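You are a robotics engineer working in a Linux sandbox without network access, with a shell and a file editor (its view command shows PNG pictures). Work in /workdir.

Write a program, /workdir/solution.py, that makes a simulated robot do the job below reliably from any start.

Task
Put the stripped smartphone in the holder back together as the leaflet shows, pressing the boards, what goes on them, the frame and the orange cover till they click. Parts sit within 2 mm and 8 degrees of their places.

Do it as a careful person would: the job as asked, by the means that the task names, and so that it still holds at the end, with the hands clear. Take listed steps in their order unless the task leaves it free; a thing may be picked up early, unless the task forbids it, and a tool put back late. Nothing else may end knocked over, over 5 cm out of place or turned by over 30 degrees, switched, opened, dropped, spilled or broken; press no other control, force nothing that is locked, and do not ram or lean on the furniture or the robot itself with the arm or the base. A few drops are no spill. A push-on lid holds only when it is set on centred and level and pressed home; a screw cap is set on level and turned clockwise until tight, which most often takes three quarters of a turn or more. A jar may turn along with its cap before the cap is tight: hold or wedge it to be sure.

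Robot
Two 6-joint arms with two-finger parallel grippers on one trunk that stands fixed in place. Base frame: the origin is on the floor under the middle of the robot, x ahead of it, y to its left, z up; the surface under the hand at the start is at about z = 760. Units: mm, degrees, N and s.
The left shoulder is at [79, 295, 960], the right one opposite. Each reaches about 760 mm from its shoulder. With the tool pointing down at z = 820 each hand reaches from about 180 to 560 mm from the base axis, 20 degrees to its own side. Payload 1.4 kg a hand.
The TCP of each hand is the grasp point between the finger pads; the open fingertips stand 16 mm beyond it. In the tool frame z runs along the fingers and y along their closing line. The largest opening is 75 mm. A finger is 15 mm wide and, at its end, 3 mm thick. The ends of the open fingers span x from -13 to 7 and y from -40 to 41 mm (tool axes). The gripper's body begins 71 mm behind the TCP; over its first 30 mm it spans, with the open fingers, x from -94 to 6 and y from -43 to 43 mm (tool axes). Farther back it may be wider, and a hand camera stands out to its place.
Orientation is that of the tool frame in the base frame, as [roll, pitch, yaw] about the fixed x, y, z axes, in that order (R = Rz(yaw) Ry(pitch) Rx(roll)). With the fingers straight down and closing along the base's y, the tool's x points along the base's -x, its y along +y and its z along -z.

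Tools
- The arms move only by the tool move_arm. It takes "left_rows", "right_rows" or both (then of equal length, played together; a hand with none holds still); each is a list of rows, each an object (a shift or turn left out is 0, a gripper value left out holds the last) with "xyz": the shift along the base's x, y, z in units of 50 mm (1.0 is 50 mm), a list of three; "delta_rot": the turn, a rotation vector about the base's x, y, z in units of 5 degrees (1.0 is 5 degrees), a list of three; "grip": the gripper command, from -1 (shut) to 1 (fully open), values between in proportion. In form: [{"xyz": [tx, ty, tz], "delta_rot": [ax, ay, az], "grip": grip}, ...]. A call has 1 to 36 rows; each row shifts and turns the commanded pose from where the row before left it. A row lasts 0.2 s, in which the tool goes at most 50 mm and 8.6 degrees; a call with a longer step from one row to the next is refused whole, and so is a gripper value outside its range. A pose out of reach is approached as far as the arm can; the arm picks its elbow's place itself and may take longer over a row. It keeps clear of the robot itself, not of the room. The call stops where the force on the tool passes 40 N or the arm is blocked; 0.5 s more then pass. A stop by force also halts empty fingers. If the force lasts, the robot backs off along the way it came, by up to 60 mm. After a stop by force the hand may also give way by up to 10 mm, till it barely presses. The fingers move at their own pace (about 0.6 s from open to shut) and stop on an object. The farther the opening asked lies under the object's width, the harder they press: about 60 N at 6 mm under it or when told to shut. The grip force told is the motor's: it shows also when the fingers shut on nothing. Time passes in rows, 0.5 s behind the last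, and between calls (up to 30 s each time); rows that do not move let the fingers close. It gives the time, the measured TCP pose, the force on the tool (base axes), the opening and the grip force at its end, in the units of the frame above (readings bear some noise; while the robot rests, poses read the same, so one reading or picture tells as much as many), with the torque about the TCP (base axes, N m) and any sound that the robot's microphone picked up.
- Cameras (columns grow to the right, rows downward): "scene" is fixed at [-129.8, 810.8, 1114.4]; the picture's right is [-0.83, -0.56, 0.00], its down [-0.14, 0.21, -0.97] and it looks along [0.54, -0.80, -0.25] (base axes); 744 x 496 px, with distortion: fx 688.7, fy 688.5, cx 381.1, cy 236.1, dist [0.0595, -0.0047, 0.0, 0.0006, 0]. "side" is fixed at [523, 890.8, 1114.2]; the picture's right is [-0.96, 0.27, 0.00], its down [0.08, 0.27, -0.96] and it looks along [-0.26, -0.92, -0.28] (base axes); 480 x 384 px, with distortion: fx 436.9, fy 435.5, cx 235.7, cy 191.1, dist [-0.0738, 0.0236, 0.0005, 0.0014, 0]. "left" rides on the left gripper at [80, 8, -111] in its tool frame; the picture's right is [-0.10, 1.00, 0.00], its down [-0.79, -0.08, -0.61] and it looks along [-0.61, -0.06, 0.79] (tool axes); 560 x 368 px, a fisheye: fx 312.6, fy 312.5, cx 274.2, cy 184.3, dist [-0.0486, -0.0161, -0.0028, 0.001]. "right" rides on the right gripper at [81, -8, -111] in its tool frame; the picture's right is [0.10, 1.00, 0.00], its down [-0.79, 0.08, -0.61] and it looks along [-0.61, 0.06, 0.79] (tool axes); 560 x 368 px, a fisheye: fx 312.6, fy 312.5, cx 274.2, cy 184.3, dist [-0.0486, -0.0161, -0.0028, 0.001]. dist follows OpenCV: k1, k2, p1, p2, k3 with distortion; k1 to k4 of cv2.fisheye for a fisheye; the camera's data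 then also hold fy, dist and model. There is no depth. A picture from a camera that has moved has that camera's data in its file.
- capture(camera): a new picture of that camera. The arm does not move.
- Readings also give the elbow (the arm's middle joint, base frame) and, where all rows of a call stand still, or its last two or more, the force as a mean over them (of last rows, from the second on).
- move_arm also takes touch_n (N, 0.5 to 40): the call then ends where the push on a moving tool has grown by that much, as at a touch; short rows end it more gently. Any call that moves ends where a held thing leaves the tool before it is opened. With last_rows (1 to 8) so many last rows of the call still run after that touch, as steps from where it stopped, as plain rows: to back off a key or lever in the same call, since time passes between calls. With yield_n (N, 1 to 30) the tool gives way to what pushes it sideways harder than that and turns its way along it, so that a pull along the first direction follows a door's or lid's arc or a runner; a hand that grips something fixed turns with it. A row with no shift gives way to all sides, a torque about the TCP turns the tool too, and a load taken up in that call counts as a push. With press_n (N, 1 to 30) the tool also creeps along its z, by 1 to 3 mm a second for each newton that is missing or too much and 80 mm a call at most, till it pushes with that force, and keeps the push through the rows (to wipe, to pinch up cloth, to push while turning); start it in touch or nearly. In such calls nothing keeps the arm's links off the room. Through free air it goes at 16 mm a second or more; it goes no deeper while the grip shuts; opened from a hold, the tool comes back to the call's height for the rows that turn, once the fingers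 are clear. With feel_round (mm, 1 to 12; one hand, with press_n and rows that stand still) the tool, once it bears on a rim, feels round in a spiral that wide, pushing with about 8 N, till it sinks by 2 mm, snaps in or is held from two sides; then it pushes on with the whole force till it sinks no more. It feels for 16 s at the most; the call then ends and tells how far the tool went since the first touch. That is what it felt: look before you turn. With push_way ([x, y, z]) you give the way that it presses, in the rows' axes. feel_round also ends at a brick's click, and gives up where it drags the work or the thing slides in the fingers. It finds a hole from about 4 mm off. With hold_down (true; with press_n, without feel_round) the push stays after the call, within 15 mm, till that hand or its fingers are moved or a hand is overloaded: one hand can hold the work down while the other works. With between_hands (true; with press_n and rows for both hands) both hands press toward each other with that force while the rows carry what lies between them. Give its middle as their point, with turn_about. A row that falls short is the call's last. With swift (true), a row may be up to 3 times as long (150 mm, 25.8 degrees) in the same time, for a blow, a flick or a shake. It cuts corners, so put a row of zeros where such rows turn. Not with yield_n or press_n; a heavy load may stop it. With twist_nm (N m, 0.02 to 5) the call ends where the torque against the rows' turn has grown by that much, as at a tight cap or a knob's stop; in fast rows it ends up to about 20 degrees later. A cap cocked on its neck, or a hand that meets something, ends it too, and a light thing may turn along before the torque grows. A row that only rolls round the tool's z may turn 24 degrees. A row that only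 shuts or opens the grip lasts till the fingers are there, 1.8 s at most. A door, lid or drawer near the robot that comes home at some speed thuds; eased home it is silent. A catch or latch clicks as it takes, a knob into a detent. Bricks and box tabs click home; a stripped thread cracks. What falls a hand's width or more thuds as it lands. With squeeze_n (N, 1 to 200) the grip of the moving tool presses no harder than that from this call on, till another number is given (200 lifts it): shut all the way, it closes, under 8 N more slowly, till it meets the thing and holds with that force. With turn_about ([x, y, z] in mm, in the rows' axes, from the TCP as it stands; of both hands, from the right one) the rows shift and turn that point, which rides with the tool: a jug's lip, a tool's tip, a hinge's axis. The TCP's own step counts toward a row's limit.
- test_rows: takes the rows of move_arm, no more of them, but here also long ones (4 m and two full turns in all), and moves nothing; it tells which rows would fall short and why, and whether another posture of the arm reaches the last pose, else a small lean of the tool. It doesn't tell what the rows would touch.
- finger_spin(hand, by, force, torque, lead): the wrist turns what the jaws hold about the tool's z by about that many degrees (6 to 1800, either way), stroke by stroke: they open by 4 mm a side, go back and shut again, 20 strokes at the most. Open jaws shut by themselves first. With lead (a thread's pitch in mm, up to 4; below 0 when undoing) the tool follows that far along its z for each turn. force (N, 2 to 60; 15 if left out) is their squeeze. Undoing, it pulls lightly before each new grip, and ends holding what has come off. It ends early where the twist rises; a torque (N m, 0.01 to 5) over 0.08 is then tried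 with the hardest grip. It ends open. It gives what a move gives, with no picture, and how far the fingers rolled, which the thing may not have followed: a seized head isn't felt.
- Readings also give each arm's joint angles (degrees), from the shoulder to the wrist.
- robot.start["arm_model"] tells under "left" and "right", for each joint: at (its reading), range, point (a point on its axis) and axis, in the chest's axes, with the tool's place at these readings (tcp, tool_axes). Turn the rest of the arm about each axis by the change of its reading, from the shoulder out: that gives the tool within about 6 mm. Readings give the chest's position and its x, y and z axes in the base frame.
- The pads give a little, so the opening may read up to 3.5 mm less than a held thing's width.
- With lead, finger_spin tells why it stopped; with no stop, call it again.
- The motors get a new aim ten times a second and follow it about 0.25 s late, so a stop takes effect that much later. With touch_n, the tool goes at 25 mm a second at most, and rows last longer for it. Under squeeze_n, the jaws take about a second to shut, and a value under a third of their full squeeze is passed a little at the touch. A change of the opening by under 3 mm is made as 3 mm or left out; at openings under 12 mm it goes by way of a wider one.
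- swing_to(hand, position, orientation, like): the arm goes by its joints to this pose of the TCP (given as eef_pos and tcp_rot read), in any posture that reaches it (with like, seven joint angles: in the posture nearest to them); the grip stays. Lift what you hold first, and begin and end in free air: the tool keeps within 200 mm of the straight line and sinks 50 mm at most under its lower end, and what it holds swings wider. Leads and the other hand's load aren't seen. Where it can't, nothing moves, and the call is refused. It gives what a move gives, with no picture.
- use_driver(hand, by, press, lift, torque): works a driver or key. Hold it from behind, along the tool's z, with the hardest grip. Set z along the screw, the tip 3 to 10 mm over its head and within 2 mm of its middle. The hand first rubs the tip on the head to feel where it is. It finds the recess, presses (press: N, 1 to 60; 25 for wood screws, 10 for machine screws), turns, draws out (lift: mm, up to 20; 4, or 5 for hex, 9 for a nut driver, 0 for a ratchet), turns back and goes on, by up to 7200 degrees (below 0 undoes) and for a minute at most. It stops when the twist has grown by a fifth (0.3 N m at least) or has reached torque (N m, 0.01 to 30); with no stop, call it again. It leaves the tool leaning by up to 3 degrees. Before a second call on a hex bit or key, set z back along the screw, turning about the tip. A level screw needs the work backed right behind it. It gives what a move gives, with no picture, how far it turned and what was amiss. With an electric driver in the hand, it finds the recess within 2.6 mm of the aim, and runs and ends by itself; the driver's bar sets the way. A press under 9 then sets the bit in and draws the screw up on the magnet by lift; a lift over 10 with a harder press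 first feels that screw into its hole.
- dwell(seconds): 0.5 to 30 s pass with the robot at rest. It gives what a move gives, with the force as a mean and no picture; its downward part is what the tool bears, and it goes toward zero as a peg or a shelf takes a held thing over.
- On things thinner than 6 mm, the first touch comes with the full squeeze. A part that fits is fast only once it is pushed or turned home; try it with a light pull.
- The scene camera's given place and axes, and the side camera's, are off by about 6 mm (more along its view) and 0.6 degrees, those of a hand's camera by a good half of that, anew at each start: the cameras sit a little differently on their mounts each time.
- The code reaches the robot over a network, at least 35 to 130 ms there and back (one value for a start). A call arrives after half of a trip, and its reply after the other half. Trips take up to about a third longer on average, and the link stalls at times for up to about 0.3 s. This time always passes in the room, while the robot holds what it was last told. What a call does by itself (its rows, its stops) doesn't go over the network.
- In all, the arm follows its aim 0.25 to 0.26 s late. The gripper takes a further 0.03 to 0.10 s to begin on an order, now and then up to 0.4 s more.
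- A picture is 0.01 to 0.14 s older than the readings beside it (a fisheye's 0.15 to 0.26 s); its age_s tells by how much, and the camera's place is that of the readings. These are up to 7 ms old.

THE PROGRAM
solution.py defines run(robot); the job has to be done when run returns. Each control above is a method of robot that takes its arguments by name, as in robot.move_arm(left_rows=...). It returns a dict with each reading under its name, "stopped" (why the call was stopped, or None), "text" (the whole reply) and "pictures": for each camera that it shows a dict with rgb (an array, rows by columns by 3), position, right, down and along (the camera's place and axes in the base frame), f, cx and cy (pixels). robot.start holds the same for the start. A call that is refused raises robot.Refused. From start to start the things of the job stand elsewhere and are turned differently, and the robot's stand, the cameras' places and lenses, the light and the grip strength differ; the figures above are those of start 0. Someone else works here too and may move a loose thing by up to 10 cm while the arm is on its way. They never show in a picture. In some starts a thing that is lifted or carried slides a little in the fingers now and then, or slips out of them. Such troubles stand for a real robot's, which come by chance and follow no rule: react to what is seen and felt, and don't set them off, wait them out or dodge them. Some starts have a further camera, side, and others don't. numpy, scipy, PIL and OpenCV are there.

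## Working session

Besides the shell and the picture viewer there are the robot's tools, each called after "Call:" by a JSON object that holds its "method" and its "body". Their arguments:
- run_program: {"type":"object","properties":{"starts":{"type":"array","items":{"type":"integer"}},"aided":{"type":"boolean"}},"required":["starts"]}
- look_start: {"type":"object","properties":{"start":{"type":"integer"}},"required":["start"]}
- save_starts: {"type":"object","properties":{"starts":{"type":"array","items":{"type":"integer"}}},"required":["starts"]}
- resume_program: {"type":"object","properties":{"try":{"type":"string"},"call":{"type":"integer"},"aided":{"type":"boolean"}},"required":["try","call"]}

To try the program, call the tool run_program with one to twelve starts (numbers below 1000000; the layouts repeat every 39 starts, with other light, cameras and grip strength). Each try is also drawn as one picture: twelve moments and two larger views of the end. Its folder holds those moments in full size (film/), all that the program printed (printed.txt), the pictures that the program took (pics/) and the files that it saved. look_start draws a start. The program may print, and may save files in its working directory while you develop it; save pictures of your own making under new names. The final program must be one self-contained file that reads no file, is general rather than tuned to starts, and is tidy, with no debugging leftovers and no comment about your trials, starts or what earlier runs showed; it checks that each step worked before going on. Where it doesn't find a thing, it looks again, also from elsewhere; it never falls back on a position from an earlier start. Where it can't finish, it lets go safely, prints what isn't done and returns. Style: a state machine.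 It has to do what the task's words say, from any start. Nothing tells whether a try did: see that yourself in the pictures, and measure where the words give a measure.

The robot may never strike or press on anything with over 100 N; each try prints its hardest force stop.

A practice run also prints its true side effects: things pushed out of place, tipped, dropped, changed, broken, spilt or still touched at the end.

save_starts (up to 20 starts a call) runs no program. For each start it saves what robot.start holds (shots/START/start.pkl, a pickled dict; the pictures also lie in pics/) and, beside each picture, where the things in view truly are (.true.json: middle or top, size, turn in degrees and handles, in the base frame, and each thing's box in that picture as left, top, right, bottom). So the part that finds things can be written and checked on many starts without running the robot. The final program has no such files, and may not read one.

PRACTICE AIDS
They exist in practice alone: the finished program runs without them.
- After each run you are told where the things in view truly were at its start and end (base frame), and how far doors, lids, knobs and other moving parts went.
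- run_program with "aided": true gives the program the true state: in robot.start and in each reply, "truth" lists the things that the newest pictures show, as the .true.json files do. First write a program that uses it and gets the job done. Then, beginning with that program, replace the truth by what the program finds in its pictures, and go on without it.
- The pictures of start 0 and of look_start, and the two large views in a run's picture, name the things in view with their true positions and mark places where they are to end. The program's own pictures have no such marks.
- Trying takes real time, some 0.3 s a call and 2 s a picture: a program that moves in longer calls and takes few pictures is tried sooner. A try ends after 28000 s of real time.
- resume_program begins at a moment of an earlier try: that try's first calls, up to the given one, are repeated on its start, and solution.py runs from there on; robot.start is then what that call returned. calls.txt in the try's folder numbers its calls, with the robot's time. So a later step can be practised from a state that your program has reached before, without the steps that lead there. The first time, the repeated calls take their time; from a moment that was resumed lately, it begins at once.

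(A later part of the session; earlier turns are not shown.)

View /tmp/a.png

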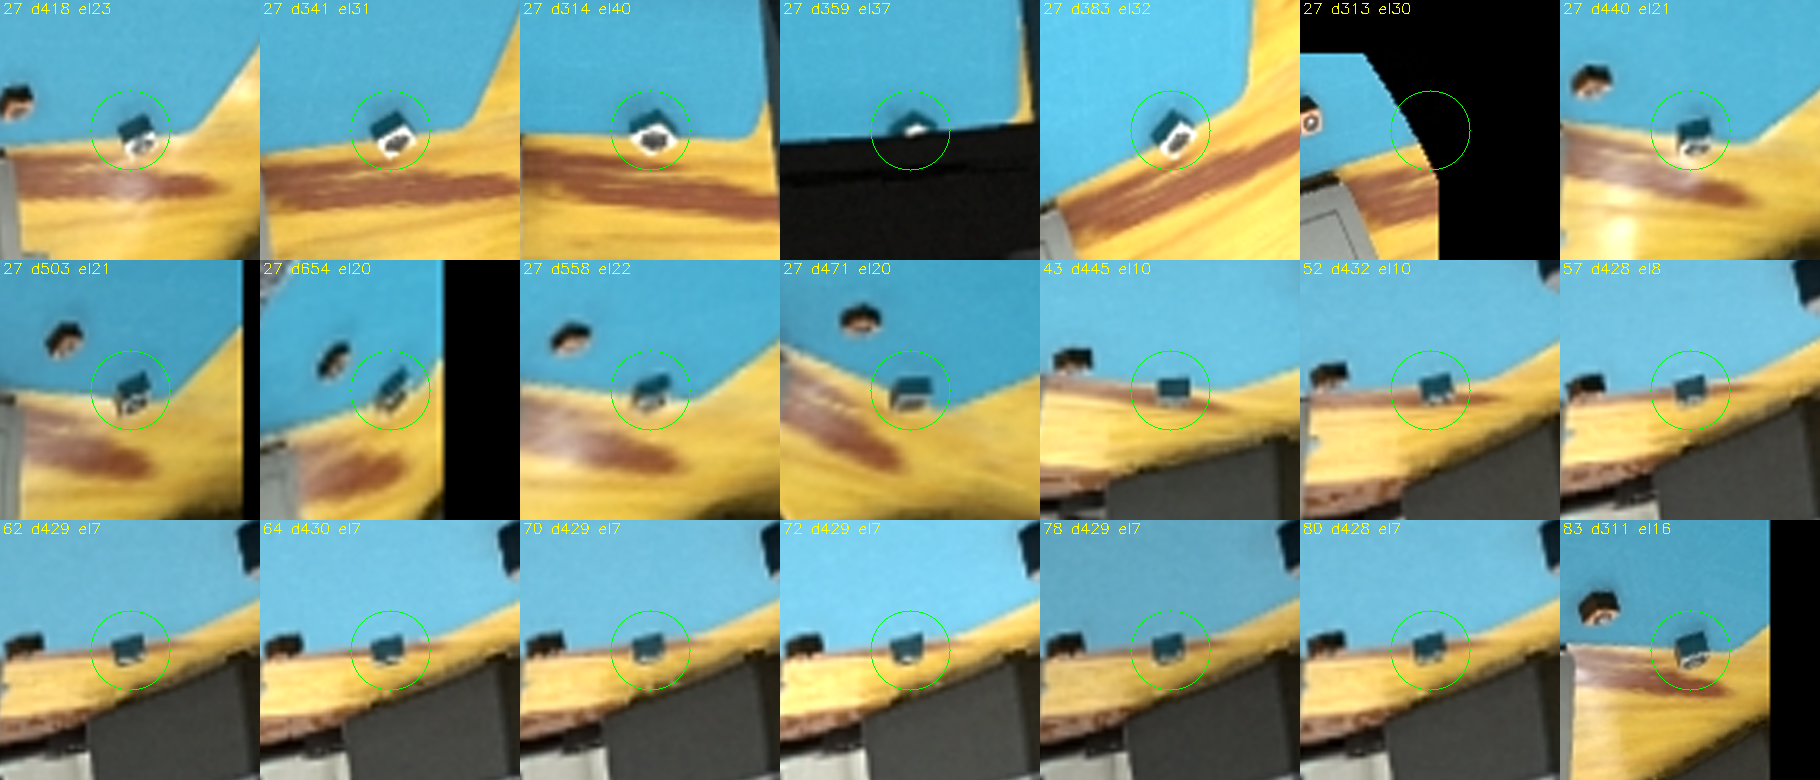

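```bash
cd /workdir/dev; wc -l src/*; cat src/70_job.py | head -420
```

```text
   106 src/10_geometry.py
   109 src/20_shapes.py
   235 src/25_parts.py
   299 src/30_view.py
   346 src/35_find.py
   449 src/40_arm.py
   118 src/50_grasp.py
   291 src/60_plan.py
   657 src/70_job.py
  2610 total


# ---------------------------------------------------------------- the job

class State(enum.Enum):
    CALIBRATE, SURVEY, NEXT, EXAMINE, PLAN, PICK, LAY_DOWN, INSERT, CHECK, RUB, PRESS, REVIEW, AUDIT, RECOVER, \
        FINISH, DONE = range(16)


NUDGES = np.array([(0, 0, 0), (2, 0, 0), (-2, 0, 0), (0, 2, 0), (0, -2, 0), (2, 2, 0), (2, -2, 0), (-2, 2, 0), (-2, -2, 0)], float)
DRAG_LOAD = 4.0
PAD_GIVE = 1.1
MOST_SETBACKS = 12
SURVEY_STOPS = (((-90, 0, 0, 0), (-70, 110, 0, -10), (-70, 250, 15, -10), (-150, 260, 0, -15), (-150, 100, -20, -15),
                 (-40, 30, -30, 20)),
                ((-150, 20, 20, -10), (-20, 80, -45, 0), (10, 190, -20, 5), (-20, 310, 20, 0), (-130, 330, 30, -10),
                 (-160, 180, 0, -20)))      # the left hand's x, y, bearing and lean


class Job:
    """The state machine: each state is a method that returns the next one."""

    def __init__(self, robot):
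        self.robot, self.bench = robot, Bench()
        self.sounds = Counter()
        self.arms = [Arm(robot, name, self.sounds) for name in ("left", "right")]
        self.planners, self.setbacks, self.layings = {}, Counter(), Counter()
        self.part = self.hold = None
        self.held = None        # the part's pose in the hand
        self.crosswise = False      # whether it felt as if it lay a quarter turn from how it looks
        self.doubtful = set()       # the parts whose lie has to be seen from near by
        self.on_phone = set()       # the parts that last left the fingers over the phone
        self.touches = []       # what the fingertips have done to the part since it was set down
        self.snaps = {}     # how many clicks had been heard when each part was picked
        self.springs = 0        # how often it has clicked and sprung out again under the fingertips
        self.audited = True     # whether the parts that don't click have been looked at since the last one went in
        self.suspects = None        # the parts still to be pressed again, after one was heard to come out
        self.unexplained = 0        # clicks that stayed missing even so
        self.examined = None, 0.0       # the part last seen from near by, and how surely
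        self.lost_at = None     # where to look first for a part whose place is unknown
        self.shunned = []       # parts with places where they only seemed to be
        self.surveys = 0
        self.views = []

    def run(self):
        state = State.CALIBRATE
        while state is not State.DONE:
            log(f"== {state.name} {self.part and self.part.name} t {self.robot.t} cpu {time.process_time():.0f}")  # dev
            try:
                state = getattr(self, state.name.lower())()
            except Exception as trouble:        # whatever it is, the hand is freed and the part taken up anew
                if not isinstance(trouble, Trouble): log("CRASH", __import__("traceback").format_exc()); print("CRASH", repr(trouble))  # dev
                log("TROUBLE", trouble, self.arm.reply["stopped"])  # dev
                state = self.setback(State.RECOVER) if state is not State.FINISH else State.DONE
        left = [part.name for part in self.bench.parts if part not in self.bench.seated]
        left += ["a part that came unclicked"] * (self.unexplained > 0)
        print("Not done: " + ", ".join(left) if left else "The phone is assembled.")

    def setback(self, then):
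        self.setbacks[self.part] += 1
        return then if self.setbacks[self.part] <= MOST_SETBACKS else State.FINISH

    @property
    def planner(self):
        if self.part not in self.planners:
            self.planners[self.part] = Planner(self.bench, self.arms, self.part)
        return self.planners[self.part]

    @property
    def due(self):
        return next((part for part in self.bench.parts if part not in self.bench.seated), None)

    @property
    def spare_clicks(self):
        """How many more parts are fast, by the sounds, than are taken for seated."""
        return self.sounds["snap"] - self.sounds["pop"] + self.unexplained - sum(part.clicks for part in self.bench.seated)

    @property
    def may_be_fast(self):
        """Whether the part has clicked since it was picked; it mustn't be pulled at then."""
        return self.part.clicks and self.sounds["snap"] > self.snaps.get(self.part, math.inf)

    # -- looking

    def use(self, arm):
        if arm is not self.arm:
            self.arm.park()
        self.arm = arm
        return arm

    def look(self):
        cargo = [apply(self.held, self.part.corners)] if self.arm.gripped else []
        view = self.arm.locate(self.arm.capture(), BENCH_EDGES, cargo)
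        keep(view, self)  # dev
        return view

    def look_round(self, point, views, count):
        """Adds pictures of a point from other sides till there are so many."""
        def cost(option):
            effort, arm, _, sight = option
            nearest = max((sight @ unit(view.eye - point) for view in views), default=0)
            return effort + 3 * (arm is not self.arm) + 0.12 * max(0, 50 - math.acos(min(nearest, 1)) / DEG)

        while len(views) < count:
            options = viewpoints(self.arms, point)
            if not options:
                raise Trouble("there is nowhere to look from")
            _, arm, q, _ = min(options, key=cost)
            self.use(arm).travel(q, FULL_OPENING)
            views = views + [self.look()]
            views[-1].target = point
        return views

    def sight(self, part, views):
        """How a part lies at or near its seat (None if it doesn't show there), and the views that tell."""
        goal = self.bench.seat(part)
        for count, least, reach in ((2, 0.25, 9), (4, 0.08, 9), (4, -0.05, 21))[:2 + (self.setbacks[part] > 2)]:
            views = self.look_round(apply(goal, part.middle), views, count)
            placed, score = find_on_phone(views, part, goal, reach)
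            log(f"  sight {part.name} score {score:.2f}", tw(inverse(goal) @ placed))  # dev
            for view in views: view.part = placed  # dev
            if score > least + 0.02 * apart(goal, placed)[0]:
                return placed, views
        return None, views

    def others(self, parts):
        """The outlines of the holder and of all but these parts."""
        stands = [apply(placed, part.stand_corners) for part, placed in self.bench.stands.items() if part not in parts]
        return [HOLDER_CORNERS, KNOB_CORNERS, *stands, *(silhouette(part, placed) for part, placed in self.bench.poses.items()
                                                         if part not in parts)]

    def spot(self, views, expected, reach):
        """The part's pose, if it lies as expected and within reach of there."""
        part, middle = self.part, apply(expected, self.part.middle)
        if over_holder(middle):
            nudges = [(x, y, 0) for x, y in itertools.product((-2, 0, 2), repeat=2)]
            fit = best_fit(views, part, expected, certainty((2, 2, 0.4), (2, 2, 5)), nudges)
            log("  spot on holder", fit.share, fit.resemblance, tw(inverse(expected) @ fit.pose))  # dev
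            return fit.pose if fit.share > 0.3 else None
        sights, swing = best_sights(sights_of(views, self.others([part])), part, middle), min(6, 80 / part.radius)
        find = sights and search(sights, part, middle, reach, swing * np.arange(-4, 5, 2), swing, expected,
                                 apply(expected, part.corners)[:, 2].min())
        log("  spot", find and find.score, find and tw(inverse(expected) @ find.pose))  # dev
        if not find or find.score < 0.1:
            return None
        if part.small and quarter_turns(expected) != 1:
            flipped = find.pose @ shift(*part.middle) @ turn("x", 180) @ shift(*-part.middle)
            evidence = [compare(*sights[0], part, placed, np.zeros((1, 2)))[0][0] for placed in (find.pose, flipped)]
            if evidence[1] > evidence[0] + 0.1:
                log("  flipped?", evidence)  # dev
                return None
        return fit_lying(views, part, find.pose)

    def fit_held(self, views, slide, rise):
        """Refines the part's pose in the fingers, where it may have slid and risen by about so much."""
        closing, up = self.held[1, :3], (self.arm.hand @ self.held)[2, :3]
        along = unit(np.cross(closing, up))
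        axes = np.array([along, closing, np.cross(along, closing)])
        to_axes = np.kron(np.eye(2), axes)
        information = to_axes.T @ certainty((slide, 0.3, rise), (0.6, 1.5, 0.8)) @ to_axes
        nudges = np.outer((0, 1.3, -1.3, 2.6, -2.6), axes[2]) if rise > 0.5 else np.zeros((1, 3))
        fit = best_fit([self.arm.inside(view) for view in views], self.part, self.held, information, nudges)
        log(f"  held share {fit.share:.2f} like {fit.resemblance:.2f}", tw(inverse(self.held) @ fit.pose))  # dev
        self.held = fit.pose
        views[-1].part = views[-1].hand @ self.held  # dev
        return fit

    def settle_held(self, view, point, low, high):
        """Moves the held part along the line of sight, on which a picture says least, till a point of it is between two heights."""
        there = apply(view.hand @ self.held, point)
        sight = unit(there - view.eye)
        change = np.clip(there[2], low, high) - there[2]
        self.held = inverse(view.hand) @ shift(*(sight * np.clip(change / sight[2], -3, 3))) @ view.hand @ self.held
        if change: log("  settled", change)  # dev

    def tour(self, arm, stops):
        """Pictures over an arm's side of the bench, with the fingers at several openings."""
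        views = []
        for x, y, bearing, lean in stops:
            postures = (arm.reach(hand_pose((x, y * arm.side, 100), bearing * arm.side, lean + more)) for more in (0, 10, 20, 30))
            q = next((q for q in postures if q is not None), None)
            if q is not None:
                self.use(arm).travel(q, (70, 20, 45)[len(views) % 3])
                views.append(arm.capture())
        return views

    # -- states: finding things

    def calibrate(self):
        """Finds the mat, and learns how each hand and its camera truly stand."""
        pictures = self.robot.start["pictures"]
        if self.setbacks[None]:
            pictures = {name: self.robot.capture(camera=name)["pictures"][name] for name in pictures}
        mat = find_mat([View(picture) for picture in pictures.values()])
        if mat is None:
            for arm in self.arms:
                arm.play(arm.ramp([arm.aim + (arm.rest - arm.aim) / 3]))
            return self.setback(State.CALIBRATE)
        for arm in self.arms[::-1]:
            arm.base = inverse(mat)
            arm.park()
        for arm in self.arms:
            views = self.tour(arm, SURVEY_STOPS[0])
            arm.find_mount(views)
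            self.views += [arm.locate(view, BENCH_EDGES) for view in views]
        for view in self.views: keep(view, self)  # dev
        return State.SURVEY

    def survey(self):
        """Looks for all loose parts over the whole bench."""
        bench = self.bench
        if self.surveys:
            self.views = [arm.locate(view, BENCH_EDGES) for arm in sorted(self.arms, key=lambda arm: arm is not self.arm)
                          for view in self.tour(arm, SURVEY_STOPS[self.surveys % 2])]
            for view in self.views: keep(view, self)  # dev
        self.surveys += 1
        loose = [part for part in bench.parts if part not in bench.seated]
        found = take_stock(self.views, loose, self.others(loose), self.shunned, SURVEY_ROUNDS)
        for part, find in found.items():
            log(f"  found {part.name} {find.score:.2f} {find.level}", tw(find.pose))  # dev
            sure = find.score >= 0.45 and lies_plainly(part, find.pose)
            if sure or part in self.doubtful or part not in bench.poses:
                bench.note(part, find.pose)
                (self.doubtful.discard if sure else self.doubtful.add)(part)
        return State.CHECK if self.part in self.on_phone else State.NEXT

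    def next(self):
        if self.spare_clicks < 0:
            return State.REVIEW
        self.part, self.suspects = self.due, None
        if self.part is None:
            return State.FINISH
        if self.part.clicks and not self.audited:
            return State.AUDIT
        return State.PLAN if self.part in self.bench.poses else self.setback(State.SURVEY)

    def audit(self):
        """Makes sure that work beside them has left the small parts that don't click in their pockets."""
        bench, views, self.audited = self.bench, [], True
        for part in [part for part in bench.seated if part.small and not part.clicks]:
            views = [view for view in views if np.linalg.norm(view.target - part.seat[:3, 3]) < 45]
            placed, views = self.sight(part, views)
            if placed is None or not sits_well(part, to_twist(inverse(bench.seat(part)) @ placed)):
                self.part, self.touches, self.hold = part, [], None
                bench.seated.remove(part)
                self.planners.pop(part, None)
                return self.setback(State.CHECK)
        return State.NEXT

    def review(self):
        """Takes up again, nearest first, the parts that may have been heard to come out."""
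        bench = self.bench
        if self.suspects is None:
            fast = [part for part in bench.seated if part.clicks]
            here = apply(self.arm.hand, TIP)
            self.suspects = fast[-1:] if fast[-1].shell else \
                sorted(fast, key=lambda part: np.linalg.norm((bench.seat(part)[:3, 3] - here)[:2]) + part.radius)
        if not self.suspects:
            self.unexplained += 1
            return State.NEXT
        self.part, self.touches, self.springs = self.suspects.pop(0), [], 0
        bench.seated.remove(self.part)
        return State.CHECK

    def examine(self):
        """Looks at the part from near by, or for it round where it was last."""
        part, bench = self.part, self.bench
        point = self.lost_at = apply(bench.poses.pop(part), part.middle) if part in bench.poses else self.lost_at
        if not viewpoints(self.arms, point):
            return self.shun(point)
        views = self.look_round(point, [], 3)
        rivals = [other for other in bench.parts if other.small and part.small and other is not part
                  and (other in self.doubtful or other not in bench.poses)]
        hidden, least = self.others([part, *rivals]), max(-0.05 - 0.03 * self.setbacks[part], -0.2) + 0.3 * (not part.tumbles)
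        found = take_stock(views, [part, *rivals], hidden, [], [(least, True, 0.04)], point[:2])
        if part not in found or found[part].score < 0.2:
            found |= take_stock(views, [part], self.others([part]), [], [(0.4, True, 0.04)])
        for other, find in found.items():
            log(f"  examined {other.name} {find.score:.2f} {find.level}", tw(find.pose))  # dev
            if other is part or find.score > 0.2:
                bench.note(other, fit_lying(views, other, find.pose))
                self.doubtful.add(other)
        if part not in found:
            return self.shun(point)
        for view in views: view.part = bench.poses[part]  # dev
        if np.linalg.norm(apply(bench.poses[part], part.middle) - point) > 25:
            return self.setback(State.EXAMINE)
        self.doubtful.discard(part)
        self.examined = part, found[part].score
        return State.PLAN

    def shun(self, point):
        """Gives up a place where the part only seemed to be."""
        log("  not here", point)  # dev
        self.shunned.append((self.part, point[:2]))
        return self.setback(State.NEXT)

    def plan(self):
        """Chooses the next move of the part or, if it is hemmed in, of a neighbour."""
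        part, bench = self.part, self.bench
        placed = bench.poses[part]
        if part in self.doubtful:
            return State.EXAMINE
        self.hold = self.planner.next_move(aside=part is not self.due)
        if self.hold:
            log("  hold", self.hold.kind, round(self.hold.cost, 1), self.hold.grasp.grip.middle, self.hold.settled is not None and tw(self.hold.settled))  # dev
            return State.PICK
        gaps = {other: gap_to(apply(placed, part.skirt), [(there, other.blocks)]) + 5 * self.setbacks[other]
                for other, there in bench.poses.items() if other is not part and other not in bench.seated}
        if part is self.due and min(gaps.values(), default=math.inf) < 20 and not over_holder(placed[:3, 3]):
            self.setbacks[part] += 1
            self.part = min(gaps, key=gaps.get)
            return self.setback(State.PLAN)
        if part is self.due and over_holder(placed[:3, 3]):
            self.touches = self.touches[-1:]
            return self.setback(State.PRESS if part.clicks and self.touches != [State.PRESS] else State.RUB)
        return self.setback(State.EXAMINE if part is self.due else State.NEXT)

    # -- states: moving things

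    def pick(self):
        part, hold = self.part, self.hold
        arm, grasp, placed = self.use(hold.arm), hold.grasp, hold.turned
        arm.travel(arm.joints_for(shift(z=HOVER) @ placed @ grasp.hand), hold.opening)
        (examined, sureness), self.examined = self.examined, (None, 0.0)
        seen = self.spot([self.look()], placed, 8)
        if seen is None and examined is not part:
            return self.setback(State.CHECK if over_holder(placed[:3, 3]) and self.setbacks[part] % 2 else State.EXAMINE)
        placed = placed if seen is None else seen
        self.bench.poses[part] = placed
        if self.planner.pick_cost(hold, placed)[0] == math.inf:
            return self.setback(State.PLAN)
        for attempt in range(4):
            placed = self.bench.poses[part] = self.surround(placed, 0.15 * attempt, attempt > 0)
            log("  at grasp", arm.count, tw(inverse(placed @ grasp.hand) @ arm.hand), arm.q / DEG)  # dev
            if not self.shut_on(placed):
                if self.crosswise:
                    self.bench.poses[part] = placed @ turn("z", 90)
                    arm.lift(HOVER)
                    return self.setback(State.PLAN)
                self.planner.blame(hold)
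                if examined is part and sureness < 0.15:
                    arm.lift(HOVER)
                    return self.shun(self.bench.poses.pop(part)[:3, 3])
                return self.setback(State.RECOVER)
            standing_out = apply(inverse(self.held), tip_corners(grasp.grip.width))[:, 2].min()
            log("  shut", arm.opening - grasp.grip.width, "out", standing_out, grasp.grip.floor)  # dev
            leeway = (2.7 if part.guide is Guide.NOTHING else 1.2) + 0.2 * attempt
            if hold.laid is not None or standing_out > grasp.grip.floor - leeway or attempt == 3:
                break
            if not lies_plainly(part, placed) or over_holder(placed[:3, 3]):      # it can't be let go here
                self.hold = hold = self.planner.lay_down([replace(hold, cost=0.0)]) or hold
                break
            placed = shift(*(arm.hand @ self.held)[:2, 3] - placed[:2, 3]) @ placed
            arm.grip(hold.opening, 10)     # it has ridden up between the fingers
        del self.bench.poses[part]
        self.on_phone.discard(part)
        self.lost_at = None
        arm.lift(HOVER)
        return State.INSERT if hold.laid is None else State.LAY_DOWN

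    def surround(self, placed, higher, near):
        """Brings the open fingers round the part, from over it unless they are near; gives its pose as it is then seen."""
        arm, hand = self.arm, self.hold.grasp.hand
        for _ in range(3):
            if not near:
                top = apply(placed, self.part.corners)[:, 2].max()
                rise = top + 2.5 - apply(placed @ hand, tip_corners(self.hold.opening))[:, 2].min()
                arm.servo(shift(z=rise) @ placed @ hand, (1.5, 1.5, 2), 1.5)
                placed = self.refine(placed)
            arm.servo(shift(z=higher) @ placed @ hand, (1.2, 1.2, 0.45), 1.2)
            placed = self.refine(placed)
            miss = apply(arm.hand, TIP) - apply(placed @ hand, TIP)
            if np.linalg.norm(miss[:2]) < 2.3 and -1.2 < miss[2] < higher + 0.85:
                break
            log("  off the grasp", arm.count, miss)  # dev
            near = np.linalg.norm(miss) < 2.3
        return placed

    def refine(self, placed):
        """The part's pose from a new picture, given one that is nearly right."""
        view = self.look()
        fit = best_fit([view], self.part, placed, lying(placed, 0.03, 0.05 if lies_flat(placed) else 2), 0.6 * NUDGES[:5])
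        log(f"  near share {fit.share:.2f} like {fit.resemblance:.2f}", tw(inverse(placed) @ fit.pose))  # dev
        view.part = fit.pose  # dev
        return fit.pose if fit.share > 0.2 else placed

    def shut_on(self, placed):
        """Shuts the fingers on the part and sees how it sits in them; tells whether they hold it."""
        arm, grasp = self.arm, self.hold.grasp
        self.held = inverse(grasp.hand)
        self.held[[0, 2], 3] = (inverse(arm.hand) @ placed)[[0, 2], 3]
        arm.clicked, self.snaps[self.part] = False, self.sounds["snap"]
        arm.grip(0, grasp.grip.squeeze)
        felt = arm.opening + PAD_GIVE
        self.crosswise = self.part.near_square and abs(felt - 2 * self.part.half[1 - grasp.grip.axis]) < 0.4
        if arm.reply["stopped"] or arm.squeeze < 12 or not -grasp.grip.give < felt - grasp.grip.width < 1 or self.crosswise:
            log("  missed", arm.opening - grasp.grip.width, arm.squeeze, arm.reply["stopped"])  # dev
            arm.grip(self.hold.opening, 10)
            return False
        arm.gripped = arm.opening
        self.fit_held([self.look()], 0.15, 1.5)
        return True

    def let_go(self, spare):
        """Eases off, opens by a little and rises; gives the part's pose as it was let go."""
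        arm, width = self.arm, self.hold.grasp.grip.width
        arm.gripped = None
        if arm.clicked:     # a firm grip would lever it out again
            arm.play([arm.aim], 0, squeeze_n=2)
        arm.ease()
        placed, before = arm.hand @ self.held, arm.hand
        for _ in range(3):      # a smaller change of the opening would go by way of a wider one
            arm.grip(min(max(width + spare, arm.opening + 3.5), FULL_OPENING), 10)
            log("  opened", arm.opening - width, arm.squeeze, arm.hand[:3, 3] - before[:3, 3], dict(self.sounds))  # dev
            if arm.squeeze < 6 and arm.opening > width + 1:
                break
        arm.lift(18)
        self.touches, self.springs = [], 0
```

```bash
cd /workdir/dev; cat src/70_job.py | tail -n +421
```

```text
        return placed

    def lay_down(self):
        part, hold, arm = self.part, self.hold, self.arm
        if hold.laid is None:
            self.hold = hold = self.planner.lay_down([replace(hold, cost=0.0)])
            if hold is None:
                raise Trouble("there is no room to lay the part down")
        hand = hold.laid @ hold.grasp.hand
        arm.travel(arm.joints_for(shift(z=HOVER) @ hand))
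        self.look()
        arm.servo(shift(z=6) @ hand, (3, 3, 2), 2)
        arm.land(apply(arm.hand @ self.held, part.corners)[:, 2].min(), 1.0)
        middle = apply(self.let_go(hold.opening - hold.grasp.grip.width), part.middle)
        self.bench.poses[part] = resting(part, hold.settled, middle, 0.0)
        if hold.grasp.laying and abs(hold.grasp.lean) > 42 or not lies_flat(hold.settled) or not hold.grasp.grip.length:
            self.doubtful.add(part)
        self.layings[part] += 1
        return self.setback(State.NEXT) if self.layings[part] > 3 else State.NEXT

    def land_corner(self, corner, wanted, accept):
        """Sets a point of the held part down over its seat; gives by how much it is off, if that is accepted."""
        part, arm, goal = self.part, self.arm, self.bench.seat(self.part)
        outward = (goal @ inverse(self.held))[:2, 2]
        bias = -3.5 * max(0.0, np.linalg.norm(outward) - 0.35) * unit(outward)      # a leaning hand lands farther out
        arm.servo(shift(z=part.rim + 4.5) @ goal @ wanted @ inverse(self.held), (1.5, 1.5, 2), 1.2, apply(self.held, corner))
        self.views = self.views[-1:] + [self.look()]
        self.fit_held(self.views, 0.6, 0.6)
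        for _ in range(3):
            point = apply(self.held, corner)
            arm.servo(goal @ shift(*bias, part.rim + 1.6) @ wanted @ inverse(self.held), (0.7, 0.7, 1.1),
                      np.clip(30 / part.radius, 0.35, 1), point)
            hover = apply(inverse(goal) @ arm.hand, point) - apply(wanted, corner)  # dev
            arm.land(apply(inverse(goal) @ arm.hand, point)[2], part.rim + 0.5, point)
            view = self.look()
            self.settle_held(view, corner, goal[2, 3] - 0.3, math.inf)
            placed = inverse(goal) @ view.hand @ self.held
            miss = apply(placed, corner) - apply(wanted, corner)
            view.part = goal @ placed  # dev
            log("  landed", arm.count, hover, "->", miss, f"yaw {heading(placed):.1f}")  # dev
            if accept(miss[:2], heading(placed)):
                return miss[:2]
            bias -= 0.5 * np.clip(miss[:2], -2, 2)
            arm.lift(part.rim + 2.5 - miss[2])
        return None

    def drag(self, point, way, room, first):
        """Draws a point of the hand along x and y in turn, this far to a wall each; tells whether the walls held it."""
        arm, axes = self.arm, self.bench.seat(self.part)[:3, :3]
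        start, pull = apply(arm.hand, point), np.array([0, 0, -DRAG_LOAD])
        arm.bear([axes @ pull], point)
        for axis in (first, 1 - first):
            trace = []  # dev
            for force in np.arange(1.8, 7.5, 0.8):
                pull[axis] = way[axis] * force
                arm.bear([axes @ pull], point)
                beyond = way * (axes.T @ (apply(arm.hand, point) - start))[:2] - room
                trace.append(beyond[axis])  # dev
                if beyond.max() > 5.5 or beyond.min() < -room.max() - 4:
                    log("  slid", axis, np.array(trace), beyond)  # dev
                    return False
                if beyond[axis] > 0.5 * force + 0.3:
                    break
            log("  dragged", axis, np.array(trace))  # dev
            pull[axis] = way[axis] * 2.0
        arm.bear([axes @ pull], point)
        return True

    def seek(self, way, first):
        """One try at getting the held part into its seat; tells whether it seems to be in."""
        part, arm, goal = self.part, self.arm, self.bench.seat(self.part)
        inward, short = way * part.guide.value, np.abs(part.shortfall)
        wanted = entry(part, way, self.hold.raised)
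        if part.guide is Guide.NOTHING:
            return self.land_corner(np.zeros(3), wanted, lambda miss, yaw: np.abs(miss).max() < 1.3
                                    and abs(yaw) * DEG * part.radius < 0.7) is not None
        corner = np.array([*way * part.half, 0])
        miss = self.land_corner(corner, wanted, lambda miss, _: np.all((inward * miss < short - 0.6) & (inward * miss > -2.6)))
        point = apply(self.held, corner)
        if miss is None or not self.drag(point, inward, short - inward * miss, first):
            return False
        view = self.look()
        view.part = view.hand @ self.held  # dev
        off, doubt = (apply(inverse(goal) @ view.hand, point) - corner) * [*inward, 1], blur(view, goal[:3, 3])
        log("  cornered", way, off, f"yaw {heading(inverse(goal) @ view.hand @ self.held):.1f}")  # dev
        if np.any(off[:2] < -1.5 * doubt) or np.any(off[:2] > 2.2 * doubt):
            return False
        if self.hold.raised:        # the far side will drop in as it is let go
            return True
        level = pose(goal[:3, :3], apply(arm.hand, point) - goal[:3, :3] @ corner - 0.5 * UP) @ inverse(self.held)
        stops = arm.line(level, point)
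        pull = 1.5 if part.guide is Guide.LID else 2.5 + 1.2 * (off[:2] < -0.8)     # a lid would draw the phone along
        push = goal[:3, :3] @ [*pull * inward, -6]
        arm.bear([push] * len(stops), point, stops)
        arm.bear([push / 2 - 3 * UP, -6 * UP], self.held[:3, 3])
        view = self.look()
        view.part = view.hand @ self.held  # dev
        place = (inverse(goal) @ view.hand @ self.held)[:3, 3]
        log("  level", tw(inverse(goal) @ view.hand @ self.held))  # dev
        riding = place[2] - off[2] > (2.5 if part.clicks else 0.95)
        return arm.clicked or not riding and np.all(np.abs(place[:2]) < 2.0 * doubt)

    def push_home(self, point):
        """Presses ever harder till it clicks."""
        for forces in ((10, 14, 18, 21, 24), (24, 27, 30, 32)):
            if not self.arm.clicked:
                with contextlib.suppress(Blocked):
                    self.arm.bear([-force * UP for force in forces], point)
                log("  pressed", self.arm.force, self.arm.clicked, apply(self.arm.hand, point) - self.bench.seat(self.part)[:3, 3])  # dev

    def insert(self):
        part, hold, arm, goal = self.part, self.hold, self.arm, self.bench.seat(self.part)
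        arm.travel(arm.joints_for(shift(z=part.rim + 10) @ goal @ turn("y", -hold.raised) @ hold.grasp.hand))
        self.views = [self.look()]
        log("  q", arm.q / DEG)  # dev
        for attempt in range(5):
            first = 0 if part.shell else attempt % 2
            if self.seek(hold.ways[attempt % len(hold.ways)], first) or self.may_be_fast:
                firm = part.clicks and not part.thin and not hold.raised and math.hypot(*hold.grasp.grip.middle) < 11
                if firm:
                    self.push_home(self.held[:3, 3])
                if self.may_be_fast or not firm or attempt:
                    return self.release()
            arm.lift(part.rim + 5)
        self.planner.blame(hold)
        return self.setback(State.LAY_DOWN)

    def release(self):
        """Lets go of the part over its seat."""
        self.bench.poses[self.part] = self.bench.seat(self.part)
        self.on_phone.add(self.part)
        self.let_go(self.planner.widest(self.hold.grasp))
        return State.CHECK

    def check(self):
        """Sees how the part lies after it was let go over its seat, and what is still to be done to it."""
        part, arm, goal = self.part, self.arm, self.bench.seat(self.part)
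        if self.may_be_fast and self.spare_clicks > 0:
            return self.seated()
        arm.grip(min(2 * part.radius + 40, FULL_OPENING), 45)
        placed, _ = self.sight(part, [self.look()])
        off = np.zeros(6) if placed is None else to_twist(inverse(goal) @ placed)
        aside, pressed = np.abs(off[:2]).max(), self.touches[-1:] == [State.PRESS]
        if self.may_be_fast and (not part.small if placed is None else aside < 1.8):
            return self.seated() if pressed and self.springs != 1 else State.PRESS
        if placed is None:
            return self.setback(State.EXAMINE)
        self.bench.poses[part] = placed
        self.doubtful.discard(part)
        if not part.clicks and sits_well(part, off):
            return self.seated()
        swing = abs(off[5]) * (part.symmetry <= 4)
        if swing < min(10, 120 / part.radius) * DEG and len(self.touches) < 4:
            ends = aside + swing * part.radius * part.long * (not part.shell)
            if part.clicks and ends < (1.3 if part.guide is Guide.POCKET else 2.0) and not pressed:
                return State.PRESS
            if part.guide is Guide.POCKET and aside < min(3.5, 0.65 * min(part.half)) and self.touches.count(State.RUB) < 2:
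                return State.RUB
        if self.hold:
            self.planner.blame(self.hold)
        return self.setback(State.PLAN)

    def seated(self):
        self.bench.poses[self.part] = self.bench.seat(self.part)
        self.bench.seated.append(self.part)
        self.audited &= self.part.clicks
        return State.NEXT

    def touch(self, state):
        """Sets the fingertips lightly on the part as it lies over its seat; gives the point of the hand that bears."""
        part, placed = self.part, self.bench.seat(self.part)
        self.touches.append(state)
        placed[:2, 3] = self.bench.poses[part][:2, 3]
        arm, hand, point = self.planner.press_pose(placed)
        self.use(arm).travel(arm.joints_for(shift(z=8) @ hand), part.press_opening)
        self.look()
        arm.servo(shift(z=4) @ hand, (1, 1, 1.2), 1, point)
        arm.clicked = False
        arm.land(apply(arm.hand, point)[2] - apply(hand, point)[2], 2.7, point)
        return point

    def rub(self):
        """Draws a part that rides on its seat's rim into the seat with the fingertips."""
        off = to_twist(inverse(self.bench.seat(self.part)) @ self.bench.poses[self.part])
        lean = off[:2] + 0.5 * self.part.half * [-off[4], off[3]]       # it rides up on the side to which it is off
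        way, point = -lean / np.abs(lean).max(), self.touch(State.RUB)
        start = apply(self.arm.hand, point)
        far = 3.5 if self.part.guide is Guide.POCKET else np.linalg.norm(off[:2])
        for force in (1.5, 2.3, 3.1, 3.9, 4.7):
            self.arm.bear([[*force * way, -DRAG_LOAD]], point)
            log("  rubbed", way, apply(self.arm.hand, point) - start)  # dev
            if np.linalg.norm((apply(self.arm.hand, point) - start)[:2]) > far:
                break
        self.arm.lift(18)
        return State.CHECK

    def press(self):
        """Presses the part home with the fingertips."""
        before = self.sounds["snap"]
        self.push_home(self.touch(State.PRESS))
        self.arm.lift(18)
        self.springs = self.springs + 1 if self.sounds["snap"] > before and not self.arm.clicked else 0
        if self.springs > 1:        # so it is loose, and may be picked again
            self.snaps[self.part] = self.sounds["snap"]
        return State.CHECK

    def recover(self):
        """Gets the hand free after something went wrong."""
        part, arm = self.part, self.arm
        if arm.gripped and self.may_be_fast:
            return self.release()
        if self.lost_at is None and not arm.gripped:
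            self.lost_at = apply(arm.hand, TIP) * [1, 1, 0]
            if part and part not in self.bench.poses and over_holder(self.lost_at):
                self.bench.poses[part], self.touches = self.bench.seat(part), []
                self.on_phone.add(part)
        if apply(arm.hand, TIP)[2] < 45:
            arm.lift(15)
        if arm.gripped:
            self.planner.blame(self.hold)
            self.hold = replace(self.hold, laid=None)
            return State.LAY_DOWN
        if part in self.bench.poses and over_holder(self.bench.poses[part][:3, 3]):
            return State.CHECK
        return State.EXAMINE if part else State.CALIBRATE

    def finish(self):
        """Lets go of whatever is held, low over the bench, and clears the hands away."""
        arm = self.arm
        if arm.gripped:
            self.lay_down()
        arm.park()
        return State.DONE


def run(robot):
    Job(robot).run()
```

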